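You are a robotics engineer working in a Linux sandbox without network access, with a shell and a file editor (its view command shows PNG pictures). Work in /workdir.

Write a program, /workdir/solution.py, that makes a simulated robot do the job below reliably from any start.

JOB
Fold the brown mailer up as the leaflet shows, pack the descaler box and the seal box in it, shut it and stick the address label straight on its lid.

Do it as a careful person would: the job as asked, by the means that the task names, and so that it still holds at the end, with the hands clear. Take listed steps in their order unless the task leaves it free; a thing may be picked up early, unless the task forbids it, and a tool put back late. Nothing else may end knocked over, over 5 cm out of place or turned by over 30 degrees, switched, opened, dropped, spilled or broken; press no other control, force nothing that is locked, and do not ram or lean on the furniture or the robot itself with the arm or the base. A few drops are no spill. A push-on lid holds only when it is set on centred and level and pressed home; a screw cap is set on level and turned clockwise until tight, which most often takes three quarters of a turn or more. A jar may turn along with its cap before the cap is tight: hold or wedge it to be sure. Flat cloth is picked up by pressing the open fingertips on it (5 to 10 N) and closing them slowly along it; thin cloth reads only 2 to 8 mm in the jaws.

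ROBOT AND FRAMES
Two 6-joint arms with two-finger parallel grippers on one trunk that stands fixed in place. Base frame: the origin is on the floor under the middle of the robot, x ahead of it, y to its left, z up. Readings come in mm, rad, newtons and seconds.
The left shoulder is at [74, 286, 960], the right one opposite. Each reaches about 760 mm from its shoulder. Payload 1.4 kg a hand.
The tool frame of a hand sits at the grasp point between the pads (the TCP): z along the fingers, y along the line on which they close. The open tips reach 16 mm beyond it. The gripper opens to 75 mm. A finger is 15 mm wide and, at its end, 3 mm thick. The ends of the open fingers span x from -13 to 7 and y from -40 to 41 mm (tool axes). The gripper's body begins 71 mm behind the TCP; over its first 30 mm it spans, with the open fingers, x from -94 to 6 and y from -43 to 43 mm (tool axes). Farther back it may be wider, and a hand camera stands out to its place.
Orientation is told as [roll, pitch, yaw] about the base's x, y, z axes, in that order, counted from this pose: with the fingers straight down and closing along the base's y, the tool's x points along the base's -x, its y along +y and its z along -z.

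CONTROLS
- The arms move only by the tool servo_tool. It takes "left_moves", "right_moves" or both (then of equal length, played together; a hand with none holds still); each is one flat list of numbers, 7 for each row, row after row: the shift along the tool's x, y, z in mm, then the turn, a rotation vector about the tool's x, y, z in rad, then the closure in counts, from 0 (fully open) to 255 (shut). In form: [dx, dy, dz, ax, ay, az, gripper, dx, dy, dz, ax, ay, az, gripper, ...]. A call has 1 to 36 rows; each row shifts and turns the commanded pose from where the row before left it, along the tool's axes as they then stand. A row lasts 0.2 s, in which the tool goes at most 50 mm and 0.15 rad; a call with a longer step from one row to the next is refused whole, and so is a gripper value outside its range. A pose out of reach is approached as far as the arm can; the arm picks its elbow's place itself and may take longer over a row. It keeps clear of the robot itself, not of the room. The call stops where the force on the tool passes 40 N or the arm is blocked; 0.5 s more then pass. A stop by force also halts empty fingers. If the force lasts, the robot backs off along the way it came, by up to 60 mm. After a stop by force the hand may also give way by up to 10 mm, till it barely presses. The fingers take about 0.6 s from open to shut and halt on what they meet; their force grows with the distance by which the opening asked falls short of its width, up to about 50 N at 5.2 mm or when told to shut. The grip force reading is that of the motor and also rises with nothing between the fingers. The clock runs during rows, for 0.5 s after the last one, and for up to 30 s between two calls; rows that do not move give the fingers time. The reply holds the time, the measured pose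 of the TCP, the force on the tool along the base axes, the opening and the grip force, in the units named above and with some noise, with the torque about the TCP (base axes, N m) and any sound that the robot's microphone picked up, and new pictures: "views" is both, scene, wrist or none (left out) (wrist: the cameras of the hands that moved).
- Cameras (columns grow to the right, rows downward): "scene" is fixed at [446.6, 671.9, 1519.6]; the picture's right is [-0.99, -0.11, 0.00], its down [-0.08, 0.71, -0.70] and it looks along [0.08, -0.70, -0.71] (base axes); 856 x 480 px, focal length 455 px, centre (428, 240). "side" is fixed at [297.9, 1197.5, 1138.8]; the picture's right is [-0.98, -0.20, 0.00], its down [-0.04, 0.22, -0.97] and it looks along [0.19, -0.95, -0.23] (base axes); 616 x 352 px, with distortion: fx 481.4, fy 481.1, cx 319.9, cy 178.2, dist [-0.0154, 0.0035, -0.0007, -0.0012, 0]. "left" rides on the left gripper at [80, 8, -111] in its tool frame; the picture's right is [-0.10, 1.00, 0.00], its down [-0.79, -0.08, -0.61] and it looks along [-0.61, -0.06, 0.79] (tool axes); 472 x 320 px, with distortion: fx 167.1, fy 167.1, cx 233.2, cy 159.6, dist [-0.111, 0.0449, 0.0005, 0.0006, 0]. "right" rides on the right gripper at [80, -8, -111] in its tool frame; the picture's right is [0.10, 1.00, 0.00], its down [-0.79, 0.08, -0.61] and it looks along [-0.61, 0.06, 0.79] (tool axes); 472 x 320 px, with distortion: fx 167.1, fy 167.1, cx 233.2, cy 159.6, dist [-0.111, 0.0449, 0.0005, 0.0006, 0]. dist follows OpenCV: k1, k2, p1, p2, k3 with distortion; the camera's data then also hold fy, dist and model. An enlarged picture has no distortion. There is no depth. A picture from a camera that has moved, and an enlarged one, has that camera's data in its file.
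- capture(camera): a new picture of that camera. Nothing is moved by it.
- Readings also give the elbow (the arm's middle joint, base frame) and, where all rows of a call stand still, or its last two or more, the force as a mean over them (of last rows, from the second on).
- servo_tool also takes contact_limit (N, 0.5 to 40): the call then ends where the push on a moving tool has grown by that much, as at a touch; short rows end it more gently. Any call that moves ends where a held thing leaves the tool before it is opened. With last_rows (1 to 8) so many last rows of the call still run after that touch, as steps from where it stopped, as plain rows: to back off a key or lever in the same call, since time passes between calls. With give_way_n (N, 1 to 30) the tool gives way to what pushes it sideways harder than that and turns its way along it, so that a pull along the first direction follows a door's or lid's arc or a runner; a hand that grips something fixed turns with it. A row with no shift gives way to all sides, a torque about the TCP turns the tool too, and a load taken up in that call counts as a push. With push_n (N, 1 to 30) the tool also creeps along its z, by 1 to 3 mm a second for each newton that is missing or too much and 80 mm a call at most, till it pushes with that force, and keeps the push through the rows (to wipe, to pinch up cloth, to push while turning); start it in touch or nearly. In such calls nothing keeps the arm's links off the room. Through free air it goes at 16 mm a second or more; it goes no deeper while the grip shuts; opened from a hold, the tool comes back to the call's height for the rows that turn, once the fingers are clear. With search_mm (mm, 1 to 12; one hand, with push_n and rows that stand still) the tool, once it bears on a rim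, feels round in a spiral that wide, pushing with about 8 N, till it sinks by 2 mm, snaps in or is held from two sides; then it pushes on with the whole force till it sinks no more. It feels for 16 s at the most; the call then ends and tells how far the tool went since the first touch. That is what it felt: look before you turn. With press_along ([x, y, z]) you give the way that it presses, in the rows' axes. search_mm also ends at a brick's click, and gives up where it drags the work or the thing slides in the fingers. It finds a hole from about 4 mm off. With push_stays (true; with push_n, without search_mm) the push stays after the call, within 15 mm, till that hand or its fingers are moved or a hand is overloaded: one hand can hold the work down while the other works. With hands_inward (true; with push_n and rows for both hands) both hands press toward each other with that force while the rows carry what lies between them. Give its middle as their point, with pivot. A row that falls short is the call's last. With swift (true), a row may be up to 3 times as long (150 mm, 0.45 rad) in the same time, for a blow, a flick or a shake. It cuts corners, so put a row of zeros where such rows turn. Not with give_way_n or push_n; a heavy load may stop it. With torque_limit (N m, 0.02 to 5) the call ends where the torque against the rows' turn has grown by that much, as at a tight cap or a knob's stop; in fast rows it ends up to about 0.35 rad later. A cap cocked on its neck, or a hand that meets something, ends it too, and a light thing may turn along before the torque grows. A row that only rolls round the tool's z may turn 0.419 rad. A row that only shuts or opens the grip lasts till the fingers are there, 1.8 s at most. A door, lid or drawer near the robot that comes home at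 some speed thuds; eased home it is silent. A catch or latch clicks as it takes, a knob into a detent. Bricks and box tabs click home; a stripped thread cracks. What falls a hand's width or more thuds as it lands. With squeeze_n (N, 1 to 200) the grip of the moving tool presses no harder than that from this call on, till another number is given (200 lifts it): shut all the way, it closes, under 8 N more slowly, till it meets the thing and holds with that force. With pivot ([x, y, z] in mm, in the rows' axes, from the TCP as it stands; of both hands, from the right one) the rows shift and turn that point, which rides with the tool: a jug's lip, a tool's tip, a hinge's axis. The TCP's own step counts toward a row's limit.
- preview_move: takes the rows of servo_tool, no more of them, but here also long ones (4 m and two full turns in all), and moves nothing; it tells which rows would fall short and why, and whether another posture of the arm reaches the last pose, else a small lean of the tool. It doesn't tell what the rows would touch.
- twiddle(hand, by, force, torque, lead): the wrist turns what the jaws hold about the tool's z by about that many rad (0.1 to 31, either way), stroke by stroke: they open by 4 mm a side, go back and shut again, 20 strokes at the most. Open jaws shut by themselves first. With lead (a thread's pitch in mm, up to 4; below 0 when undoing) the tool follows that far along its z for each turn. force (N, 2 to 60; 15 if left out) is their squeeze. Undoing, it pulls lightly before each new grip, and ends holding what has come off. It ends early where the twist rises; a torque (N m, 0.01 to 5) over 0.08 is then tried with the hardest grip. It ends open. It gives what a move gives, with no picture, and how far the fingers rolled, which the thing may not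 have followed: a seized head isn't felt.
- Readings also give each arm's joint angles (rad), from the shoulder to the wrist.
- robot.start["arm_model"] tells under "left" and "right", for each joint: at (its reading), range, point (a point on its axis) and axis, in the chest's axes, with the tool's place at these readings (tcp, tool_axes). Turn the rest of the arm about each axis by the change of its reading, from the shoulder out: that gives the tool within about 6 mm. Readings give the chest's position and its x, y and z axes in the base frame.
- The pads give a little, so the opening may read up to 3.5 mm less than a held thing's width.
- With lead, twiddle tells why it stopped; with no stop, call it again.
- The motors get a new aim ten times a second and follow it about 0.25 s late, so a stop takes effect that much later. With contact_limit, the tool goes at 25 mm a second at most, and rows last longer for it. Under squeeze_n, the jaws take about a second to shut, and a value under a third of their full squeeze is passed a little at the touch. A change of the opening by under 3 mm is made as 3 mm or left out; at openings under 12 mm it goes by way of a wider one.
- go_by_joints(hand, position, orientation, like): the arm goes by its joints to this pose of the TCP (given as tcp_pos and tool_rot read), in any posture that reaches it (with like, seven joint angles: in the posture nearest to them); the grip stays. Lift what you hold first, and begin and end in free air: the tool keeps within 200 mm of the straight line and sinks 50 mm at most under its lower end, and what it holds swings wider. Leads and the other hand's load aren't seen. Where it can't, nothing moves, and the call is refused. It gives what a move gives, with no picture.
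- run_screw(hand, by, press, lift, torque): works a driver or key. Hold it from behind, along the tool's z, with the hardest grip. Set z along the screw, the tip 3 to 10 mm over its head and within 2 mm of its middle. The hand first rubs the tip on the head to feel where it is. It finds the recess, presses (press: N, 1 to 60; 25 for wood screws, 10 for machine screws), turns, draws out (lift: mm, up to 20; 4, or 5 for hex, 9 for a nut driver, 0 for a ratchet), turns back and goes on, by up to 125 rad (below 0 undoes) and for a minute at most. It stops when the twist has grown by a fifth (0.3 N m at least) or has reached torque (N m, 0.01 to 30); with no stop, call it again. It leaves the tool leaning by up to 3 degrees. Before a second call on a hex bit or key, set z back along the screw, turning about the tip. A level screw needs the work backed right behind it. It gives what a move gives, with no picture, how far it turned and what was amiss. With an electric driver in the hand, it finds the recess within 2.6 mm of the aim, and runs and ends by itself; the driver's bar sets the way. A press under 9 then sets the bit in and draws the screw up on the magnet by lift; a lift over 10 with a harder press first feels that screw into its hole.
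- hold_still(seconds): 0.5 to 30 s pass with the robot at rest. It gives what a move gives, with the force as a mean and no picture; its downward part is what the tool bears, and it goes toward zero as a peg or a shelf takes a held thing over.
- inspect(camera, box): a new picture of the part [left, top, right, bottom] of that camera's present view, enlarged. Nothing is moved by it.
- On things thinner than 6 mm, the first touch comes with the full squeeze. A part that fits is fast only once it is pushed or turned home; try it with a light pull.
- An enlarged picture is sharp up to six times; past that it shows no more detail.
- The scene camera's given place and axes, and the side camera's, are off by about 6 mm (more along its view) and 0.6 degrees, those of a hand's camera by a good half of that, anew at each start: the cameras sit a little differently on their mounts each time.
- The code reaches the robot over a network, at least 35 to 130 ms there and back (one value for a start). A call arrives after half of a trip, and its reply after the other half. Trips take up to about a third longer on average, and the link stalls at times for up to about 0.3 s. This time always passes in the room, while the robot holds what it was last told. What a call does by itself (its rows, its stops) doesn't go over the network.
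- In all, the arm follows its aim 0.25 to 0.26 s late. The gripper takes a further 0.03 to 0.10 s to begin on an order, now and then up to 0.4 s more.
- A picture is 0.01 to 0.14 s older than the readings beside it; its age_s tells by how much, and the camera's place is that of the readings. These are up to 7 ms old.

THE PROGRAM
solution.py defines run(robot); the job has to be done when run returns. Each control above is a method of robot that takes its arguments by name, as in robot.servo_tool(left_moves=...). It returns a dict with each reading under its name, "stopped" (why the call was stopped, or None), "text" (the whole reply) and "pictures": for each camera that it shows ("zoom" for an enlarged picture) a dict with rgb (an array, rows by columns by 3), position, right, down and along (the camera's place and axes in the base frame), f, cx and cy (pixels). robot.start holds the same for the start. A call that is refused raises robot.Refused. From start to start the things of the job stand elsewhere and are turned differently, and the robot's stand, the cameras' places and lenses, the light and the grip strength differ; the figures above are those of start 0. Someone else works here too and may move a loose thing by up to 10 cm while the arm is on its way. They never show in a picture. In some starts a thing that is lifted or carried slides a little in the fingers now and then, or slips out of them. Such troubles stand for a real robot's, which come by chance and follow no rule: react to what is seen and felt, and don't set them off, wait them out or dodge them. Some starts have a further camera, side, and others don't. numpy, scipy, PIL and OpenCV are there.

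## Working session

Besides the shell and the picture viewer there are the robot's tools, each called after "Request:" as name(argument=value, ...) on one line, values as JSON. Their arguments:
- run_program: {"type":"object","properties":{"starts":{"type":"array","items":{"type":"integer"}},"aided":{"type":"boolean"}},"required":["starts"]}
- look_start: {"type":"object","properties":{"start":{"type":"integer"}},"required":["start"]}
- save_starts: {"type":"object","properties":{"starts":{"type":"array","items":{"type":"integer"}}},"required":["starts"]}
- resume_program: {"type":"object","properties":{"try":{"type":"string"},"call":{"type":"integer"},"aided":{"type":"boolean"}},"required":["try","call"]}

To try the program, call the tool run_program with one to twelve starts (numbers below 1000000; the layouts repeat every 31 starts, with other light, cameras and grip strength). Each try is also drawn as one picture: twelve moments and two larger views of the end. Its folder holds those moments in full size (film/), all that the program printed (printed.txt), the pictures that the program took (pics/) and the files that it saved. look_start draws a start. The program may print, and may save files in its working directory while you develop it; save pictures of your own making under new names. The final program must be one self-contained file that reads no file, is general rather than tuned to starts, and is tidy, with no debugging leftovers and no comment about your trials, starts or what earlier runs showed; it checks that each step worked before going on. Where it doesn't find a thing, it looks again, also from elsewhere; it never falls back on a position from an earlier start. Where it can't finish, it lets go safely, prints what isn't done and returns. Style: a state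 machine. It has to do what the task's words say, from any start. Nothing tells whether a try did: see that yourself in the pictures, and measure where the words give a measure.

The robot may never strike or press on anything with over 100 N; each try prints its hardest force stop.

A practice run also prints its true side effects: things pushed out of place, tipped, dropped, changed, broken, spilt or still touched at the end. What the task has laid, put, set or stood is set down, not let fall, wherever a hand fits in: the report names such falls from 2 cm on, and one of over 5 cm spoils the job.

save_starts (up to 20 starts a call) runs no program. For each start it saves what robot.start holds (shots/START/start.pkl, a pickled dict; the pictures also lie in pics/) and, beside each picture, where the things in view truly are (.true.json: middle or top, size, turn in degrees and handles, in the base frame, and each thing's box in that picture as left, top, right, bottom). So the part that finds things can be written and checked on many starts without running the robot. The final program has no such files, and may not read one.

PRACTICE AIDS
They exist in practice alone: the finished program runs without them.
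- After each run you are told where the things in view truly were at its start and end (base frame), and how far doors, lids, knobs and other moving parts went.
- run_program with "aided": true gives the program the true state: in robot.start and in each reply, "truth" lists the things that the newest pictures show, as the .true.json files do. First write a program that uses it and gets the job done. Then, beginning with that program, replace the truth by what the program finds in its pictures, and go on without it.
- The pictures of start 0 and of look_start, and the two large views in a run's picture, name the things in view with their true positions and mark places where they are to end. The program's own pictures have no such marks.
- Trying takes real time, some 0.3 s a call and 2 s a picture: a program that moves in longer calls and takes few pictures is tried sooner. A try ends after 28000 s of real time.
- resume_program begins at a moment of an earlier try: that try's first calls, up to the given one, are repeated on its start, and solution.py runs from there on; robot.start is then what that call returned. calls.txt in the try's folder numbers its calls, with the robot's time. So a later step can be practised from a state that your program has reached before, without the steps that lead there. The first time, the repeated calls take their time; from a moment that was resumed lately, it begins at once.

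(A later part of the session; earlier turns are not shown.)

```bash
cd /workdir && cat src/dev.py mock.py mont.py fit.py old/exp_040.py; ls old runs; nproc; free -g
```

```text
"""experiment helpers: a spying robot, checkpoints for resume, dry runs"""
import pickle,glob,os,sys,traceback,json
from job import *
np.set_printoptions(precision=1,suppress=True,linewidth=200)
SHORT={'front wall':'F','back wall':'B','right front ear':'rfe','left front ear':'lfe','right back ear':'rbe','left back ear':'lbe','right outer wall':'RO','left outer wall':'LO','right wall top':'RT','left wall top':'LT','right inner wall':'RI','left inner wall':'LI','lid':'LID','tuck flap':'TF','right lid wing':'rw','left lid wing':'lw'}
KNOWN={'stopped','text','time_s','pictures','truth','chest position','chest axes'}
class Spy:
    def __init__(s,robot): s.robot=robot;s.start=dict(robot.start);s.start['pictures']={'scene':pickle.load(open('/workdir/shots/0/start.pkl','rb'))['pictures']['scene'],**robot.start.get('pictures',{})};s.n=0;s.truth=robot.start.get('truth');s.Refused=robot.Refused;s.last=robot.start;s.log=[];s.known={}
    def __getattr__(s,name):
        def call(**k):
            r=getattr(s.robot,name)(**k);s.n+=1
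            if r.get('truth'): s.truth=r['truth'];s.known.update(s.things())
            if 'left_tcp_pos' in r:
                s.last=r;extra={k:v for k,v in r.items() if k not in KNOWN and not k.startswith(('left_','right_')) and 'joints allow' not in k}
                if extra: print('   #%d extra'%s.n,extra)
            s.log.append((s.n,name,s.angles(),r.get('time_s')))
            return r
        return call
    def things(s):
        t=s.truth;t=t['things'] if isinstance(t,dict) else t
        return {x['name']:x for x in t or []}
    def angles(s):
        now=s.things();th={**s.known,**now};m=th.get('brown mailer',{})
        return '%s y%d%s '%(','.join(str(int(v)) for v in m.get('centre',[])),m.get('yaw',0),' t%d'%m['tilt'] if m.get('tilt') else '')+' '.join('%s%s%d'%(SHORT.get(n[13:],n[13:]),'=' if n in now else '?',t['now']) for n,t in sorted(th.items()) if 'now' in t and abs(t['now'])>=1)
class Dev(Job):
    dry=False
    def __init__(s,robot):
        s.spy=Spy(robot);Job.__init__(s,s.spy)
    def show(s,tag,*sides):
        o='#%d %s'%(s.spy.n,tag);f=lambda v:','.join('%.0f'%x for x in v)
        for h in sides:
            a=s.hands[h];M=s.mailer.place.axes if s.mailer else np.eye(3);o+=' |%s e%s F%s'%(h[0],f(-a.miss()[:3]@M),f(a.push()@M))+(' g%.1f'%a.gap if abs(a.gap-a.goal.gap)>1.5 else '')
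        print(o,'|',s.spy.angles())
    def seen(s,tag=''):
        m=s.mailer;print('   seen',tag,m.place.origin[:2],'%.1f'%m.place.yaw,' '.join('%s=%.0f'%(''.join(w[0] for w in n.split()) if ' ' in n else n,a) for n,a in m.angles.items() if abs(a)>=1))
    def look(s,*a,tag='',**k):
        if s.dry: return
        views,share,sure=Job.look(s,*a,**k);s.seen(tag+' q%.2f'%share+''.join(' ~%.0f'%v for v in sure.values()));s.overlay(views,'v');return views,share,sure
    def checkpoint(s,name):
        if s.dry: return
        st={k:v for k,v in vars(s).items() if k not in('spy','hands','eyes')}
        pickle.dump((s.spy.n,st,s.hands.arms,{k:v for k,v in vars(s.eyes).items() if k not in('hands','robot')}),open('cp_%s.pkl'%name,'wb'));print('checkpoint',name,'call',s.spy.n)
    def restore(s,run,name):
        s.spy.n,st,s.hands.arms,ey=pickle.load(open(glob.glob('/workdir/runs/%s*/cp_%s.pkl'%(run,name))[0],'rb'));st.pop('dry',0);st.pop('touching',0);vars(s).update(st);vars(s.eyes).update(ey)
        if s.dry: s.spy.robot.set(s.hands.arms)
    def snap(s,cam='scene',centre=None,half=220):
        if s.dry: return
        if cam in SIGN: return s.eyes.picture(cam)
        c=s.eyes.scene if cam=='scene' else s.cams.get(cam) or Camera(pickle.load(open('/workdir/shots/0/start.pkl','rb'))['pictures']['side'])
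        P=s.mailer.place(0,0,50) if centre is None else centre;x,y=c.project(P);h=half/((P-c.position)@c.axes[:,2])*c.focal[0];H,W=c.image.shape[:2]
        s.spy.inspect(camera=cam,box=[int(max(0,x-h*1.3)),int(max(0,y-h)),int(min(W,x+h*1.3)),int(min(H,y+h))])
    def overlay(s,views,name):
        for i,v in enumerate(views):
            im=np.ascontiguousarray(np.uint8(v.camera.image[...,::-1]));k=2 if im.shape[1]<500 else 1;im=cv2.resize(im,None,fx=k,fy=k)
            for p in v.camera.project(s.mailer.edges()[0][::2]): cv2.circle(im,tuple(int(x) for x in np.clip((p+.5)*k,-9,5000)),0,(0,0,255),-1)
            cv2.imwrite('ov_%04d_%s%d.png'%(s.spy.n,name,i),im)
def experiment(f):
    def run(robot):
        d=Dev(robot);d.dry=getattr(robot,'dry',False) is True
        d.cams={k:Camera(v) for k,v in robot.start.get('pictures',{}).items() if k in('scene','side')}
        try: f(d)
        except Trouble as e:
            print('TROUBLE',e,[l.strip()[-60:] for l in traceback.format_exc().split('\n') if 'File' in l][1:-2])
            d.show('trouble','left','right');d.snap()
        finally:
            if not d.dry: pickle.dump(d.spy.log,open('log.pkl','wb'))
    return run
"""dry run: python3 mock.py START ; ideal arms, drawn pictures; reports clearances"""
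import sys,glob,json,pickle,runpy,os; sys.path.insert(0,'/workdir/src')
import dev
from dev import *
class Mock:
    dry=True
    class Refused(Exception): pass
    def __init__(s,n):
        s.start=pickle.load(open(f'/workdir/shots/{n}/start.pkl','rb'));s.r=dict(s.start);s.k=0
        s.c={h:[*arm_points(h,Arm(h,s.r).joints)[:2],0] for h in SIGN};s.job=None
    def set(s,arms):
        s.c={h:[*arm_points(h,a.aim)[:2],255*(1-a.goal.gap/75)] for h,a in arms.items()}
    def out(s):
        for h,c in s.c.items():
            p,R=c[:2]
            if s.job and h in s.loaded: p,R,_=arm_points(h,s.loaded[h])
            s.r[h+'_tcp_pos']=list(p);s.r[h+'_tool_rot']=list(Rotation.from_matrix(R*[-1,1,-1]).as_euler('xyz'));s.r[h+'_finger_gap']=75*(1-c[2]/255)
        return dict(s.r,stopped=None,text='')
    loaded={}
    def __getattr__(s,n): return lambda **k:s.out()
def play(self,steps,options):
    """ideal motion, with checks"""
    w={};job=JOB[0];job.spy.n+=1
    for goals in (dict(zip(steps,row)) for row in zip(*steps.values())):
        for h,g in goals.items():
            a=self[h];a.goal=g;a.trim=np.zeros(6);a.aim=a.aim_for(g);a.joints=a.joints_for(g);a.gap=g.gap
            for q in(a.aim,a.joints):
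                if joint_room(q)<.1: w[h+' reach']=min(w.get(h+' reach',(9,)),(round(joint_room(q),2),str(np.degrees(q).round())))
            if min(a.aim[4],np.pi-a.aim[4])<.2: w[h+' singular']=1
        def low(k,v,lim):
            if v<lim: w[k]=min(w.get(k,99),round(v))
        sp={h:arm_spheres(h,self[h].aim,self[h].gap) for h in SIGN};low('arms(aim)',gap_between(*sp.values()),5)
        for h in steps: low(h+' trunk',gap_to_trunk(sp[h]),0)
        sp={h:arm_spheres(h,self[h].joints,self[h].gap) for h in SIGN};low('arms',gap_between(*sp.values()),5)
        for h in steps:
            g=goals[h];P=hand_points(g.gap)@g.axes.T+g.position;low(h+' table',min(P[:,2].min(),(sp[h][:29,2]-sp[h][:29,3]).min())-TABLE,-.5)
            low(h+' board',(np.hypot(np.maximum(sp[h][:,1]-20,0),np.maximum(sp[h][:,2]-830,0))-sp[h][:,3]).min() if getattr(job,'mind_board',True) else 9,0)
            if job.mailer:
                for name,(T,sh) in job.mailer.poses().items():
                    if name in getattr(job,'touching',()) or not any(abs(job.mailer.angles[k])>5 for k in chain(name)): continue
                    L=(sp[h][:,:3]-sh)@T;poly=np.float32(PANELS[name][3]);near=abs(L[:,2]-1.5)<sp[h][:,3]+1
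                    for l,r in zip(L[near],sp[h][near,3]):
                        if r>11: low(h+' '+name,np.hypot(max(0,-cv2.pointPolygonTest(poly,(l[0],l[1]),True)),l[2]-1.5)-r-1.5,0)
    if w:
        f=[x for x in traceback.extract_stack() if x.filename.endswith(('job.py','solution.py','skills.py'))][-1];key=(f.name,f.lineno,tuple(w))
        if key not in SAID or os.environ.get('ALL'): print('MOCK',f.name,f.lineno,w,file=sys.stderr)
        SAID.add(key)
SAID=set()
def chain(n): return [] if n is None else [n]+chain(PANELS[n][0])
def hand_points(gap):
    P=[(x,s*(gap/2+y),z) for s in(-1,1) for x,z,t in((7,16,3),(-7,16,3),(-22,-3,8),(-44,-23,15),(-64,-36,20),(-101,-47,25),(7,-50,25),(7,-70,27),(-94,-70,27)) for y in(0,t)]
    return np.array(P+[(x,y,z) for x in(-94,6) for y in(-43,43) for z in(-71,-101)]+[(x,y,z) for x in(70,105) for y in(-22,22) for z in(-100,-136)],float)
JOB=[]
if __name__=='__main__':
    Hands.play=play;Hands.settle=lambda *a,**k:None;Arm.correct=lambda *a,**k:None;Hands.wait=lambda *a,**k:None
    init=Dev.__init__
    def init2(s,r): init(s,r);JOB.append(s)
    Dev.__init__=init2;n=int(sys.argv[1]) if len(sys.argv)>1 else 0
    def fb(s): s.park('left','right');x,y,a=json.load(open('/workdir/truepose.json'))[n];s.mailer=Mailer(Frame(x,y,np.degrees(a)))
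    Dev.find_blank=fb
    def cal(s):
        for h in SIGN:
            G=s.calibration_goals(h,11)
            for g in G: s.swing(h,g)
            s.park(h)
        s.misses=0
    Dev.calibrate=cal
    os.makedirs('/tmp/mock',exist_ok=True);os.chdir('/tmp/mock')
    if not os.environ.get('V'): sys.stdout=open('out.txt','w')
    try: runpy.run_path('/workdir/solution.py')['run'](Mock(n))
    finally: print('mock done',file=sys.stderr)
import sys,glob,cv2,numpy as np,os
# usage: mont.py [run|-] cols scale pattern... ; makes pics/m.png
def last(): return sorted(glob.glob('/workdir/runs/*'))[-1]
run=last() if sys.argv[1]=='-' else glob.glob('/workdir/runs/%s*'%sys.argv[1])[0]
cols=int(sys.argv[2]);sc=float(sys.argv[3]);fs=[]
for p in sys.argv[4:]: fs+=sorted(glob.glob(os.path.join(run,p)))
ims=[]
for f in fs:
    im=cv2.imread(f);im=cv2.resize(im,None,fx=sc,fy=sc,interpolation=cv2.INTER_AREA);cv2.putText(im,os.path.basename(f)[:-4],(3,14),0,.5,(0,255,255),1);ims.append(im)
H=max(i.shape[0] for i in ims);W=max(i.shape[1] for i in ims)
o=np.zeros((H*((len(ims)+cols-1)//cols),W*cols,3),np.uint8)
for k,im in enumerate(ims): o[k//cols*H:k//cols*H+im.shape[0],k%cols*W:k%cols*W+im.shape[1]]=im
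cv2.imwrite('/workdir/pics/m.png',o);print(run,len(ims),o.shape)
"""offline clearance model + orientation search"""
import sys; sys.path.insert(0,'/workdir/src')
from dev import *
from scipy.spatial import ConvexHull
import itertools
S0=pickle.load(open('/workdir/shots/0/start.pkl','rb'));ARM={h:Arm(h,S0) for h in SIGN}
PROF=[(16,-7,3),(-3,-22,9),(-23,-44,16),(-36,-64,20),(-47,-101,24),(-71,-101,27)]
FV=[np.array([(x,y,z) for z,xb,t in (a,b) for x in (7,xb) for y in (0,t)],float) for a,b in zip(PROF,PROF[1:])]
def box(x,y,z): return np.array(list(itertools.product(x,y,z)),float)
def cyl(x,r,z): return np.array([(x+r*np.cos(a),r*np.sin(a),k) for a in np.arange(8)*np.pi/4 for k in z])
BV=[box((-94,6),(-43,43),(-71,-101)),cyl(-43,31,(-101,-200)),box((0,80),(-10,10),(-108,-128)),box((72,107),(-22,22),(-100,-138))]
def eq(v): return np.unique(ConvexHull(v).equations.round(5),axis=0)
FE=[eq(v) for v in FV];BE=[eq(v) for v in BV]
def hand_sd(g,P,part=None):
    L=(P-g.position)@g.axes;F=L.copy();F[:,1]=abs(F[:,1])-g.gap/2
    d=[(F@e[:,:3].T+e[:,3]).max(1) for e in FE]+[(L@e[:,:3].T+e[:,3]).max(1) for e in BE]
    return np.min(d if part is None else [d[i] for i in part],0)
def hand_verts(g):
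    F=np.vstack(FV)+[0,g.gap/2,0];return np.vstack([F,F*[1,-1,1]]+BV)@g.axes.T+g.position
def dense(step=5.):
    o={};grid=np.mgrid[-240:240:step,-130:310:step].reshape(2,-1).T
    for n,(*_,c) in PANELS.items():
        e=EDGES[n][0];o[n]=np.vstack([e[:len(e)//2]+1.5*Z]+[vec(*p,1.5) for p in grid if cv2.pointPolygonTest(np.float32(c),p,False)>0])
    return o
DENSE=dense()
def cloud(m): return {n:DENSE[n]@T.T+s for n,(T,s) in m.poses().items()}
def jroom(h,g,a=None):
    a=a or ARM[h];return np.degrees(min(joint_room(a.joints_for(g)),joint_room(a.aim_for(g))))
def clear(h,g,cl,touch=(),other=None,board=True,arm=None):
    """clearances by name; for touched panels only the parts beyond the tips count"""
    a=arm or ARM[h];q=a.joints_for(g);o={'joint':jroom(h,g,a)};sp=arm_spheres(h,q,g.gap);V_=hand_verts(g)
    far=np.linalg.norm(V_-g.position,axis=1)>np.hypot(g.gap/2+10,30)
    o['table']=min(V_[far,2].min(),(sp[:22,2]-sp[:22,3]).min())-TABLE;o['trunk']=gap_to_trunk(sp)+15
    if board: o['board']=(np.hypot(np.maximum(sp[:,1]-22,0),np.maximum(sp[:,2]-830,0))-sp[:,3]).min()
    for n,P in cl.items():
        if P[:,2].max()<TABLE+5: continue
        near=P[np.linalg.norm(P-g.position,axis=1)<260]
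        if n in touch: near=near[np.linalg.norm(near-g.point,axis=1)>20]
        d=hand_sd(g,near).min()-1.5 if len(near) else 99
        o[n]=min(d*3+6 if n in touch else d,(np.linalg.norm(P[::6,None]-sp[None,:22,:3],axis=2)-sp[:22,3]).min())
    if other is not None: o['arms']=gap_between(sp,arm_spheres(OTHER[h],ARM[OTHER[h]].joints_for(other),other.gap))+8
    return o
def worst(o,n=3): return ' '.join('%s=%.0f'%kv for kv in sorted(o.items(),key=lambda kv:kv[1])[:n])
def ori(lu,lv,az): return leaning(lu,lv,vec(*polar(az),0))
def search(h,make,m,touch=(),other=None,lus=range(-60,61,15),lvs=range(-60,61,15),azs=range(0,360,30),top=6,board=True,states=None):
    """make(axes,state)->goal ; states: list of mailers"""
    states=states or [m];cls=[cloud(s) for s in states];res=[]
    for lu,lv,az in itertools.product(lus,lvs,azs):
        gs=[make(s.place.axes@ori(lu,lv,az),s) for s in states]
        if min(jroom(h,g) for g in gs)<3: continue
        o={}
        for g,cl in zip(gs,cls):
            for k,v in clear(h,g,cl,touch,other,board).items(): o[k]=min(o.get(k,999),v)
            if min(o.values())<-8: break
        res.append((min(o.values())+.05*sum(min(v,30) for v in sorted(o.values())[:4]),(lu,lv,az),o))
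    for s,k,o in sorted(res,key=lambda r:-r[0])[:top]: print('  ',k,worst(o,4))
def but(m,**a): return Mailer(m.place,{**m.angles,**{k.replace('_',' '):v for k,v in a.items()}})
def push(m,panel,spot,axes,gap=0,finger=None,off=0):
    T,s=m.poses()[panel];return touching(T@vec(*spot,-off)+s,axes,T[:,2],gap,2,finger)
import sys; sys.path.insert(0,'/workdir/src')
from dev import *
@experiment
def run(d):
    d.restore('024_start0','A');H=d.hands
    d.touching=('flap','lid','back','right wing')
    d.raise_back_wall();d.checkpoint('B');d.touching=()
    m=d.mailer;P=m.place;A=P.axes;T,_=m.poses()['flap']
    g=Goal(m.point('flap',0,268),T@tool_axes(vec(.5,-1,0),-X),50,at=(0,0,0))
    d.swing('left',g.shifted(75*T[:,1]));H.settle('left',within=2);d.touching=('flap','lid');H.move(left=g);H.move(left=g.but(gap=0),dwell=4,options=dict(squeeze_n=25));d.show('gripped','left');d.snap('side')
    shift=vec(0,295-P.origin[1],0);g=g.but(gap=0);g2=g.turned(P(-120,0,0),about(A[:,1],-10)).shifted(shift+6*Z)
    d.mailer.place=P=P.moved(*shift[:2],0);d.touching=tuple(PANELS)
    H.move(speed=80,left=[g.shifted(10*Z),g2]);H.settle('left',within=3);d.show('lifted','left');d.snap('side');d.snap()
    ax=A@leaning(10,52,-U);low=lambda v:touching(P(-24,v,1),ax,-Z)
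    d.swing('right',low(-145).shifted(70*Z));H.move(right=low(-142).shifted(2*Z));H.settle('right',within=2);d.show('entry','right')
    H.move(speed=60,right=low(-102).but(force=A@vec(0,1,-1)));d.show('under','right')
    H.move(speed=60,left=g.shifted(shift));H.move(left=g.shifted(shift,gap=50),dwell=3);H.move(left=g.shifted(shift+70*T[:,1],gap=50));d.show('down','left','right');d.touching=('front',)
    d.pin('left',P(25,18,CARD),A@leaning(0,0,-U),force=18,above=150);d.show('pinned','left','right')
    d.overfold('right','front',(-24,-113),lambda a:leaning(np.interp(a,(40,120),(12,32)),np.interp(a,(80,130),(54,45)),-U),((25,4),(50,4),(80,4),(110,5),(130,6),(140,10),(146,14)))
    d.lift_off('right',A@vec(-20,-30,90));d.lift_off('left',120*Z);d.show('free')
    d.mailer.angles.update(front=78);d.look({'front':15,'back':10,'lid':10,'left front ear':15,'right front ear':15},15)
    d.checkpoint('F')
old:
an_cal.py
an_cal2.py
an_cal3.py
an_cal4.py
an_finger.py
an_lay.py
an_probe.py
dev.py
exp_040.py
idk.py
kin.py
mock.py
vis.py

runs:
003_start0
004_start17
005_start0
006_start0
007_start0
008_start0
009_start0
010_start0
011_start0
012_start0
013_start0
014_start0
015_start0
016_start0
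017_start0
018_start0
019_start0
019_start13
019_start24
019_start31
020_start0
020_start17
020_start26
021_start0
021_start17
021_start26
021_start9
022_start0
023_start0
024_start0
024_start17
025_start0
026_start0
027_start0
028_start0
029_start0
030_start0
031_start0
032_start0
033_start0
034_start0
035_start0
036_start0
037_start0
038_start0
039_start0
040_start0
041_start0
042_start0
043_start0
044_start0
045_start0
046_start0
047_start0
2
               total        used        free      shared  buff/cache   available
Mem:               3           0           3           0           0           3
Swap:              0           0           0
```

```bash
cd /workdir && python3 mont.py 047 3 0.8 'pics/*zoom.png'; ls runs/047_start0 runs/047_start0/pics | head -60; tail -60 runs/047_start0/printed.txt
```

```text
/workdir/runs/047_start0 4 (768, 2055, 3)
runs/047_start0:
calls.txt
cp_E.pkl
cp_S.pkl
film
film.png
log.pkl
ov_0218_v0.png
ov_0218_v1.png
ov_0245_v0.png
ov_0245_v1.png
ov_0245_v2.png
ov_0271_v0.png
ov_0271_v1.png
ov_0271_v2.png
pics
printed.txt
solution.py

runs/047_start0/pics:
238_right.json
238_right.png
255_zoom.json
255_zoom.png
256_left.json
256_left.png
283_zoom.json
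283_zoom.png
284_left.json
284_left.png
285_right.json
285_right.png
309_zoom.json
309_zoom.png
310_zoom.json
310_zoom.png
311_left.json
311_left.png
312_right.json
312_right.png
#216 carried |l e-1,0,-1 F1,-0,-7 g2.3 | 409,303,742 y-92 B=67 F=90 lbe=-7 lfe=-1 LID=-19 rbe?-7 rfe=-1
   seen  q0.75 ~1 ~1 [410.6 300.2] -92.1 front=90 back=67 lid=-19 flap=-1 lfe=-2 lbe=-2 rbe=-8
#224 ready |r e1,1,-0 F0,0,0 | 409,304,742 y-92 B=67 F=90 lbe=-7 lfe=-1 LID?-19 rbe=-7 rfe?-1
#225 ear 30 |r e0,1,1 F-1,-0,1 | 409,303,743 y-92 t1 B=80 F=91 lbe?-7 lfe=-1 LID?-19 rbe=23 rfe=-1
#226 ear 75 |r e3,2,-2 F-0,-1,1 | 409,303,742 y-92 B=77 F=90 lbe?-7 lfe=-1 LID?-19 rbe=71 rfe=-1
#227 ear 105 |r e-5,1,14 F-2,1,-1 | 409,303,742 y-92 B=64 F=90 lbe?-7 lfe=-1 LID?-19 rbe=109 rfe=-1
#228 ear 132 |r e-1,2,8 F-3,2,-2 | 409,303,741 y-92 B=62 F=90 lbe?-7 lfe=-1 LID=-19 rbe=130 rfe=-1
#229 ear 140 |r e1,2,3 F-3,2,-1 | 409,303,741 y-92 B=61 F=90 lbe?-7 lfe=-1 LID=-19 rbe=135 rfe=-1
#231 ear1 |l e-1,-0,-1 F1,-0,-8 g2.3 |r e2,-0,-4 F0,0,1 | 409,303,742 y-92 B=58 F=90 lbe=-7 lfe=-1 LID?-19 rbe=69 rfe=-1
#235 ready |r e-1,-1,-0 F-0,-0,0 | 409,304,742 y-92 B=58 F=90 lbe=-7 lfe=-1 LID?-19 rbe?69 rfe=-1
#236 ear 30 |r e-3,-1,2 F-1,1,0 | 409,304,742 y-92 B=58 F=90 lbe=-7 lfe=-1 LID?-19 rbe=69 rfe=31
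#237 ear 75 |r e-1,-4,0 F-2,1,-0 | 409,304,742 y-92 B=58 F=90 lbe=-7 lfe=-1 LID?-19 rbe=69 rfe=76
#238 ear 105 |r e0,4,2 F-2,-0,-0 | 409,304,742 y-92 B=58 F=90 lbe=-7 lfe=-1 LID?-19 rbe=69 rfe=105
#239 ear 132 |r e1,-0,-0 F-2,-0,-1 | 409,304,742 y-92 B=58 F=90 lbe=-7 lfe=-1 LID?-19 rbe=69 rfe=132
#240 ear 140 |r e0,-1,-1 F-1,-0,-0 | 409,304,742 y-92 B=58 F=90 lbe=-7 lfe=-1 LID?-19 rbe=69 rfe=142
#242 ear2 |l e-1,-0,-1 F1,-0,-8 g2.3 |r e1,0,-6 F1,-0,1 | 409,304,742 y-92 B=58 F=90 lbe=-7 lfe=-1 LID?-19 rbe=69 rfe=72
   seen  q0.70 ~1 ~1 ~24 ~3 [410.7 299.8] -92.0 front=90 back=58 lid=-20 flap=-1 lfe=-2 lbe=-2 rfe=76 rbe=73
checkpoint E call 245
#254 beside |r e1,1,-1 F-1,1,-2 |l e-2,-2,-4 F1,-0,3 g2.3 | 397,339,748 y-86 t4 B=58 F=86 lbe?-6 lfe=-1 LID?-19 rbe=69 rfe=72
#255 on edge |r e3,-0,-10 F0,-1,2 |l e-2,-2,-4 F1,-0,3 g2.3 | 397,340,747 y-86 t4 B=58 F=86 lbe?-6 lfe=-1 LID?-19 rbe=69 rfe=72 RO=1
#256 scooped |r e26,-2,-20 F-3,0,-1 |l e-3,-3,-1 F0,-0,-10 g2.3 | 395,341,741 y-86 B=58 F=90 lbe=-5 lfe=-1 LID?-19 rbe=69 rfe=72 RI=10 RO=6 RT=11
#260 gripped |r e31,11,-5 F-8,3,-6 g7.8 | 396,350,741 y-83 B=58 F=90 lbe=-5 lfe=-1 LID?-19 rbe=69 rfe=72 RI=15 RT=10
#261 outer 25 |r e6,15,3 F-2,-1,1 g1.9 |l e-15,4,-1 F2,-0,-3 g2.3 | 403,326,741 y-82 B=58 F=89 lbe=-5 lfe=-1 LID?-19 rbe=69 rfe=72 RI=52 RO=4 RT=13
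#262 outer 50 |r e12,18,-1 F-4,-2,1 g1.9 |l e-15,8,-1 F3,-1,-2 g2.3 | 407,291,742 y-80 B=58 F=87 lbe?-5 lfe=-1 LID?-19 rbe=69 rfe=73 RI=50 RO=19 RT=13
#263 outer 75 |r e19,21,-3 F-6,-3,-0 g2.1 |l e-21,8,-1 F4,-2,-7 g2.5 | 407,262,741 y-78 B=58 F=85 lbe?-5 lfe=-1 LID?-19 rbe=69 rfe=75 RI=50 RO=28 RT=14
#264 outer 97 |r e26,21,12 F-7,-0,-5 g2.1 |l e-21,8,-1 F4,-2,-7 g2.3 | 407,262,742 y-78 B=58 F=86 lbe?-5 lfe=-1 LID?-19 rbe=69 rfe=83 RI=42 RO=47 RT=9
#267 released | 407,262,742 y-77 B=58 F=86 lbe?-5 lfe=-1 LID?-19 rbe=69 rfe=72 RI=31 RO=19
   seen  q0.74 ~1 ~1 ~1 ~3 [408.5 257.5] -77.2 front=90 back=57 lid=-18 flap=-1 lfe=-2 lbe=-2 rfe=76 rbe=73 ro=19 rr=28
checkpoint S call 271
```

View /workdir/pics/m.png

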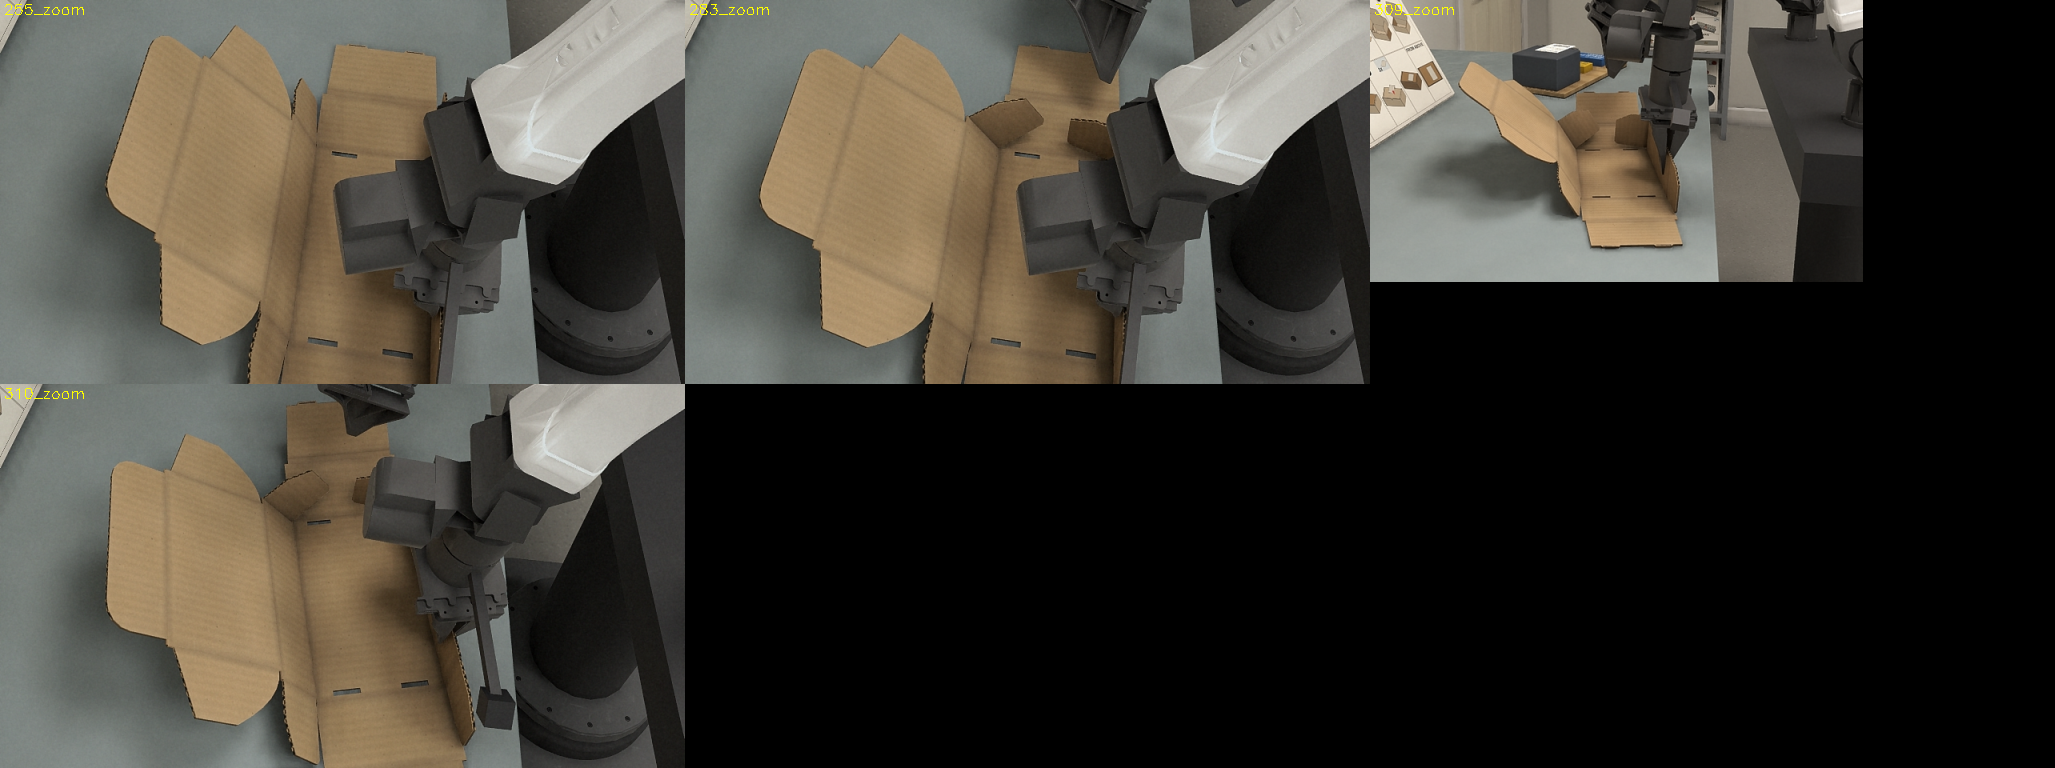

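View /workdir/start0/pics/000_scene.png

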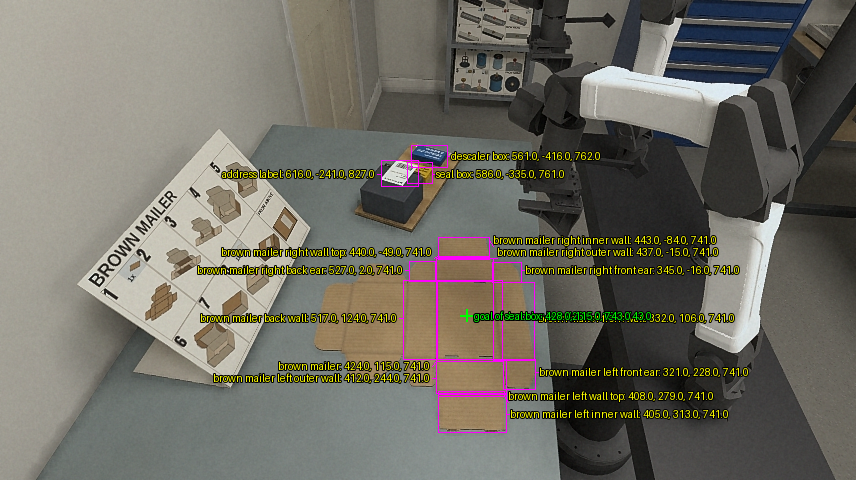

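```bash
cd /workdir && cat runs/043_start0/printed.txt | cut -c1-200 | tail -32; echo; cat runs/030_start0/printed.txt | cut -c1-170 | tail -40
```

```text
#247 entry |r e1,-0,1 F-0,-0,-0 |l e3,-5,-1 F1,0,2 g2.3 | 410,317,756 y-90 t8 B=60 F=82 lbe=-3 lfe=-1 LO=1 rfe=60
#249 under |r e6,2,-1 F-2,0,-1 |l e-1,-6,-2 F1,-0,-9 g2.3 | 409,322,741 y-90 B=60 F=90 lbe=-4 lfe=-1 rbe=69 rfe=60 RI=4 RO=4 RT=5
#250 side 25 |r e3,-0,-9 F0,0,2 | 409,322,742 y-89 B=60 F=89 lbe=-4 lfe=-1 rbe=69 rfe=60 RI=13 RO=5 RT=23
#251 side 55 |r e-4,1,4 F1,-0,1 | 409,322,741 y-89 B=60 F=89 lbe?-4 lfe=-1 rbe=69 rfe=60 RT=27
#252 side 85 |r e-5,-0,12 F-1,0,-1 | 409,322,741 y-89 B=60 F=90 lbe?-4 lfe=-1 rbe=69 rfe=60 RT=27
#253 side 92 |r e-3,-2,3 F0,-0,0 | 409,322,741 y-89 B=60 F=90 lbe?-4 lfe=-1 rbe=69 rfe=60 RT=27
#256 released | 409,322,741 y-89 B=60 F=90 lbe=-4 lfe=-1 rbe=69 rfe=60 RT=27
#263 carried |l e-0,-3,-2 F-1,-0,-8 g2.3 | 427,180,741 y-90 B=60 F=90 lbe=-4 lfe=-1 rbe=69 rfe=60 RT=27
   seen  q0.87 ~1 ~1 ~1 ~3 [428.9 175.6] -90.0 front=93 back=61 lid=-20 flap=-1 lfe=-2 lbe=-2 rfe=76 rbe=73 ro=3 ri=26
checkpoint S call 266
#268 roll 0 |r e-6,-3,6 F-1,0,-0 | 427,180,741 y-90 B=60 F=90 lbe?-4 lfe=-1 rbe=69 rfe=60 RT=27
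#269 roll 30 |r e-3,-4,-4 F0,-0,-0 | 427,180,741 y-90 B=60 F=90 lbe?-4 lfe=-1 rbe=69 rfe=60 RT=27
#270 roll 60 |r e7,-6,-10 F-1,0,-1 | 427,180,741 y-90 B=60 F=90 lbe?-4 lfe=-1 rbe=69 rfe=60 RT=27
#272 roll 90 |r e14,-3,-13 F0,-0,0 | 427,180,741 y-90 B=60 F=90 lbe?-4 lfe=-1 rbe=69 rfe=60 RT=27
#273 roll 115 |r e12,-1,-8 F0,-0,0 | 427,180,741 y-90 B=60 F=90 lbe?-4 lfe=-1 rbe=69 rfe=60 RT=27
#275 roll 140 |r e15,-4,-10 F0,-0,2 | 427,180,741 y-90 B=60 F=90 lbe?-4 lfe=-1 rbe=69 rfe=60 RT=27
#276 roll 160 |r e7,2,2 F-0,0,1 | 427,180,741 y-90 B=60 F=90 lbe?-4 lfe=-1 rbe=69 rfe=60 RT=27
#278 pinched |r e-20,8,14 F-0,0,0 | 427,180,741 y-90 B=60 F=90 lbe?-4 lfe=-1 rbe=69 rfe=60 RT=27
False
#280 opened |r e-21,8,16 F-1,0,-0 | 427,180,741 y-90 B=60 F=90 lbe?-4 lfe=-1 rbe=69 rfe=60 RT=27
#281 out |r e-22,5,11 F0,-0,1 | 427,180,741 y-90 B=60 F=90 lbe=-4 lfe=-1 rbe=69 rfe=60 RT=27

#138 pin |r e-3,0,1 F1,3,-12 | 399,236,741 y9 
#145 on edge |l e3,1,1 F-0,-4,-2 | 399,236,741 y9 
#146 scooped |l e3,-3,-3 F-0,-3,-1 | 399,236,741 y9 B=11 LID=41 TF=5
   seen  q0.87 ~4 ~3 ~1 [401.1 233.6] 8.1 back=1 lid=9 flap=-2
#152 low |l e1,4,0 F0,0,0 | 399,236,741 y9 LID=12
#154 shovel |l e1,9,-3 F-0,-1,1 | 399,236,741 y9 B=4 LID=25 TF=1
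#155 shovel |l e3,11,-2 F0,-2,-0 | 399,236,741 y9 B=10 LID=37 TF=3
#156 shovel |l e4,12,-3 F0,-2,0 | 399,236,741 y9 B=12 LID=59 TF=-1
#157 shovel |l e13,31,-9 F-1,-8,-1 | 401,232,741 y8 B=21 LID=57 TF=-1
#159 push 70 |l e10,16,1 F-0,-7,-0 | 402,231,741 y7 B=50 LID=38 TF=-1
#160 push 85 |l e8,-5,12 F-1,-5,-2 | 402,231,741 y7 B=83 LID=32 TF?-1
#161 push 100 |l e-4,-7,1 F-1,-3,-2 | 402,231,741 y7 B=99 LID=32 TF?-1
#162 push 115 |l e-4,9,-12 F0,-4,-1 | 402,231,741 y7 B=101 LID=32 TF?-1
#163 push 130 |l e3,14,-7 F-0,-7,-3 | 402,231,741 y7 B=112 LID=21 TF?-1
#164 push 142 |l e3,13,-5 F-0,-8,-3 | 402,230,741 y7 B=128 TF?-1
#165 push 152 |l e3,13,-1 F-0,-11,-5 | 402,228,741 y7 B=136 lbe=-2 LID=-11 rbe=-2 TF?-1
#166 push 160 |l e3,14,4 F0,-15,-9 | 402,228,741 y7 B=139 lbe=-8 LID=-16 rbe=-8 TF?-1
#167 push 167 |l e3,13,8 F0,-17,-12 | 402,226,741 y7 B=143 lbe=-16 LID=-21 rbe=-16 TF?-1
#171 settled |l e2,6,6 F2,-17,-17 |r e0,-10,1 F1,6,-14 | 403,222,741 y7 B=148 lbe=-33 LID=-28 rbe=-33 TF?-1
#175 released |l e2,-3,2 F-0,1,0 | 403,222,741 y7 B=83 lbe=-14 LID=-1 rbe=-14 TF?-1
   seen  q0.82 ~2 ~4 ~4 [405.4 218.6] 6.4 back=84 lid=-3
checkpoint B call 179
```

```bash
cd /workdir && for r in 044 045 046; do cat runs/${r}_start0/printed.txt | cut -c1-200 | grep -v seen | tail -22; echo; done
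```

```text
#247 entry |r e0,-2,1 F0,-0,0 |l e3,-5,-1 F1,0,2 g2.3 | 410,318,755 y-90 t7 B=60 F=83 lbe=-3 lfe=-1 LO=2 rbe?69 rfe=60
#248 deep |r e19,10,-1 F-9,0,-3 |l e-18,-4,-1 F5,1,2 g2.3 | 412,344,751 y-88 t7 B=60 F=83 lbe=-4 lfe=-1 rbe=69 rfe=60 RI=6 RO=5 RT=7
#249 under |r e2,7,5 F-4,-0,-1 |l e-17,-5,-1 F4,0,-8 g2.3 | 411,340,742 y-88 B=60 F=89 lbe=-4 lfe=-1 rbe=69 rfe=60 RI=17 RO=5 RT=34
#250 side 35 |r e26,10,-13 F-9,0,-0 | 415,343,742 y-87 B=60 F=88 lbe=-4 lfe=-1 rbe=69 rfe=60 RI=15 RO=7 RT=37
#251 side 65 |r e35,10,-28 F-14,0,-1 | 419,356,742 y-85 B=60 F=87 lbe=-4 lfe=-1 rbe=69 rfe=60 RI=12 RO=10 RT=41
#252 side 95 |r e44,20,-34 F-18,-0,-2 | 420,383,743 y-79 t1 B=60 F=86 lbe=-4 lfe=-1 rbe=69 rfe=61 RI=9 RO=11 RT=48
TROUBLE the right hand cannot reach [427. 292. 790.] ['File "solution.py", line 7, in run', 'File "/workdir/src/job.py", line 159, in raise_side']
#252 trouble |l e-49,4,1 F9,0,-6 g3.0 |r e46,16,-34 F-18,1,-2 | 420,383,743 y-79 t1 B=60 F=86 lbe=-4 lfe=-1 rbe=69 rfe=61 RI=9 RO=11 RT=48

#248 inner up |r e13,8,-7 F-3,-1,0 |l e-5,-5,-1 F2,0,1 g2.3 | 409,328,753 y-89 t8 B=60 F=82 lbe=-3 lfe=-1 LO=1 rbe=69 rfe=60 RI=13 RO=18 RT=18
#254 deep |r e-4,2,8 F-4,-1,-1 |l e-16,-6,-1 F4,1,1 g2.3 | 408,340,751 y-89 t8 B=59 F=82 lbe=-4 lfe=-1 rbe=69 rfe=60 RI=13 RO=17 RT=19
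#255 under |r e-1,1,-4 F-3,-2,2 |l e-8,-4,-0 F2,0,-9 g2.5 | 412,330,742 y-88 t1 B=60 F=87 lbe=-4 lfe=-1 rbe=69 rfe=59 RI=10 RO=9 RT=41
#256 side 35 |r e16,-0,-22 F-6,-1,3 | 413,331,743 y-88 t1 B=60 F=87 lbe=-4 lfe=-1 rbe=69 rfe=60 RI=9 RO=10 RT=44
#257 side 65 |r e29,3,-38 F-10,-2,3 | 421,336,742 y-88 t1 B=60 F=85 lbe=-4 lfe=-1 rbe=69 rfe=61 RI=9 RO=13 RT=43
#258 side 95 |r e34,12,-33 F-15,-2,2 | 435,361,743 y-87 t2 B=60 F=81 lbe=-4 lfe=-1 rbe=69 rfe=63 RI=6 RO=23 RT=37
#259 side 102 |r e-27,-1,57 F-7,-1,-0 | 430,366,743 y-85 t1 B=58 F=85 lbe?-4 lfe=-1 rbe=97 rfe=101 RI=8 RO=91 RT=42
#261 released | 423,349,742 y-88 B=58 F=88 lbe?-4 lfe=-1 rbe=74 rfe=86 RI=2 RO=64 RT=24
#266 carried |l e-1,-3,-0 F2,-1,-9 g2.3 | 376,209,745 y-85 t2 B?58 F=89 lbe?-4 lfe=-1 LO=2 LT=1 LID=-20 rbe=69 rfe=86 RI=1 RO=43 RT=20
checkpoint S call 269
#271 start |r e1,0,-0 F1,-1,1 | 376,209,745 y-85 t2 B=58 F=89 lbe?-4 lfe=-1 LO=1 LT=1 LID?-20 rbe=69 rfe=80 RI=-1 RO=18 RT=14
#272 roll 0 |r e-5,-2,9 F-1,0,-1 | 376,209,745 y-85 t2 B=58 F=89 lbe?-4 lfe=-1 LO=1 LT=1 LID?-20 rbe=69 rfe=81 RI=-1 RO=19 RT=15
#273 roll 1 |r e-9,-0,10 F-1,0,-0 | 376,209,745 y-85 t2 B=58 F=89 lbe?-4 lfe=-1 LO=1 LT=1 LID?-20 rbe=69 rfe=81 RI=-1 RO=20 RT=15
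#274 roll 2 |r e-13,-2,11 F-0,0,-1 | 376,209,745 y-85 t2 B=58 F=89 lbe?-4 lfe=-1 LO=1 LT=1 LID?-20 rbe=69 rfe=81 RI=-1 RO=20 RT=15
#275 roll 3 |r e-5,1,7 F-1,0,-1 | 376,209,744 y-85 t2 B=58 F=89 lbe?-4 lfe=-1 LO=1 LT=1 LID?-20 rbe=69 rfe=81 RI=-1 RO=21 RT=15
#277 roll 4 |r e-5,-0,3 F-0,0,-0 | 376,209,744 y-85 t2 B=58 F=89 lbe?-4 lfe=-1 LO=1 LT=1 LID?-20 rbe=69 rfe=81 RI=-1 RO=21 RT=15
#278 roll 5 |r e-5,-0,3 F-0,0,-1 g51.7 | 376,209,744 y-85 t2 B=58 F=89 lbe?-4 lfe=-1 LO=1 LT=1 LID?-20 rbe=69 rfe=81 RI=-1 RO=22 RT=15
   #280 extra {'the right forearm leant on something, up to 4 N': ''}
#280 roll 6 |r e-1,1,5 F1,-0,0 | 376,210,744 y-85 t2 B=58 F=89 lbe?-4 lfe=-1 LO=1 LT=1 LID?-20 rbe=69 rfe=82 RI=-1 RO=22 RT=15
   #281 extra {'right hand out of reach, approached as far as the arm can': 'row 1 (row 1: the arm would meet the other arm; short by 9.0 mm and 0.017 rad)', 'the right forearm leant on something, up 
TROUBLE a move was cut short: row 1 (row 1: the arm would meet the other arm; short by 9.0 mm and 0.017 rad) ['File "solution.py", line 15, in run']
#281 trouble |l e-0,-3,-1 F2,-1,-9 g2.3 |r e0,0,0 F0,0,0 | 376,210,745 y-85 t2 B=58 F=89 lbe?-4 lfe=-1 LO=1 LT=1 LID?-20 rbe=69 rfe=82 RI=-1 RO=23 RT=15

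#213 carried |l e2,1,-3 F0,-0,-9 g2.3 | 416,330,741 y-88 B=66 F=90 lbe=-7 lfe=-1 LID=-19 rbe?-7 rfe=-1
TROUBLE the right hand cannot reach [529. 182. 762.] ['File "solution.py", line 12, in run', 'File "/workdir/src/job.py", line 128, in fold_ear']
#216 trouble |l e2,0,-3 F0,-0,-9 g2.3 |r e-2,3,0 F-0,0,0 | 416,330,742 y-88 B=66 F=90 lbe=-7 lfe=-1 LID?-19 rbe=-7 rfe?-1
```

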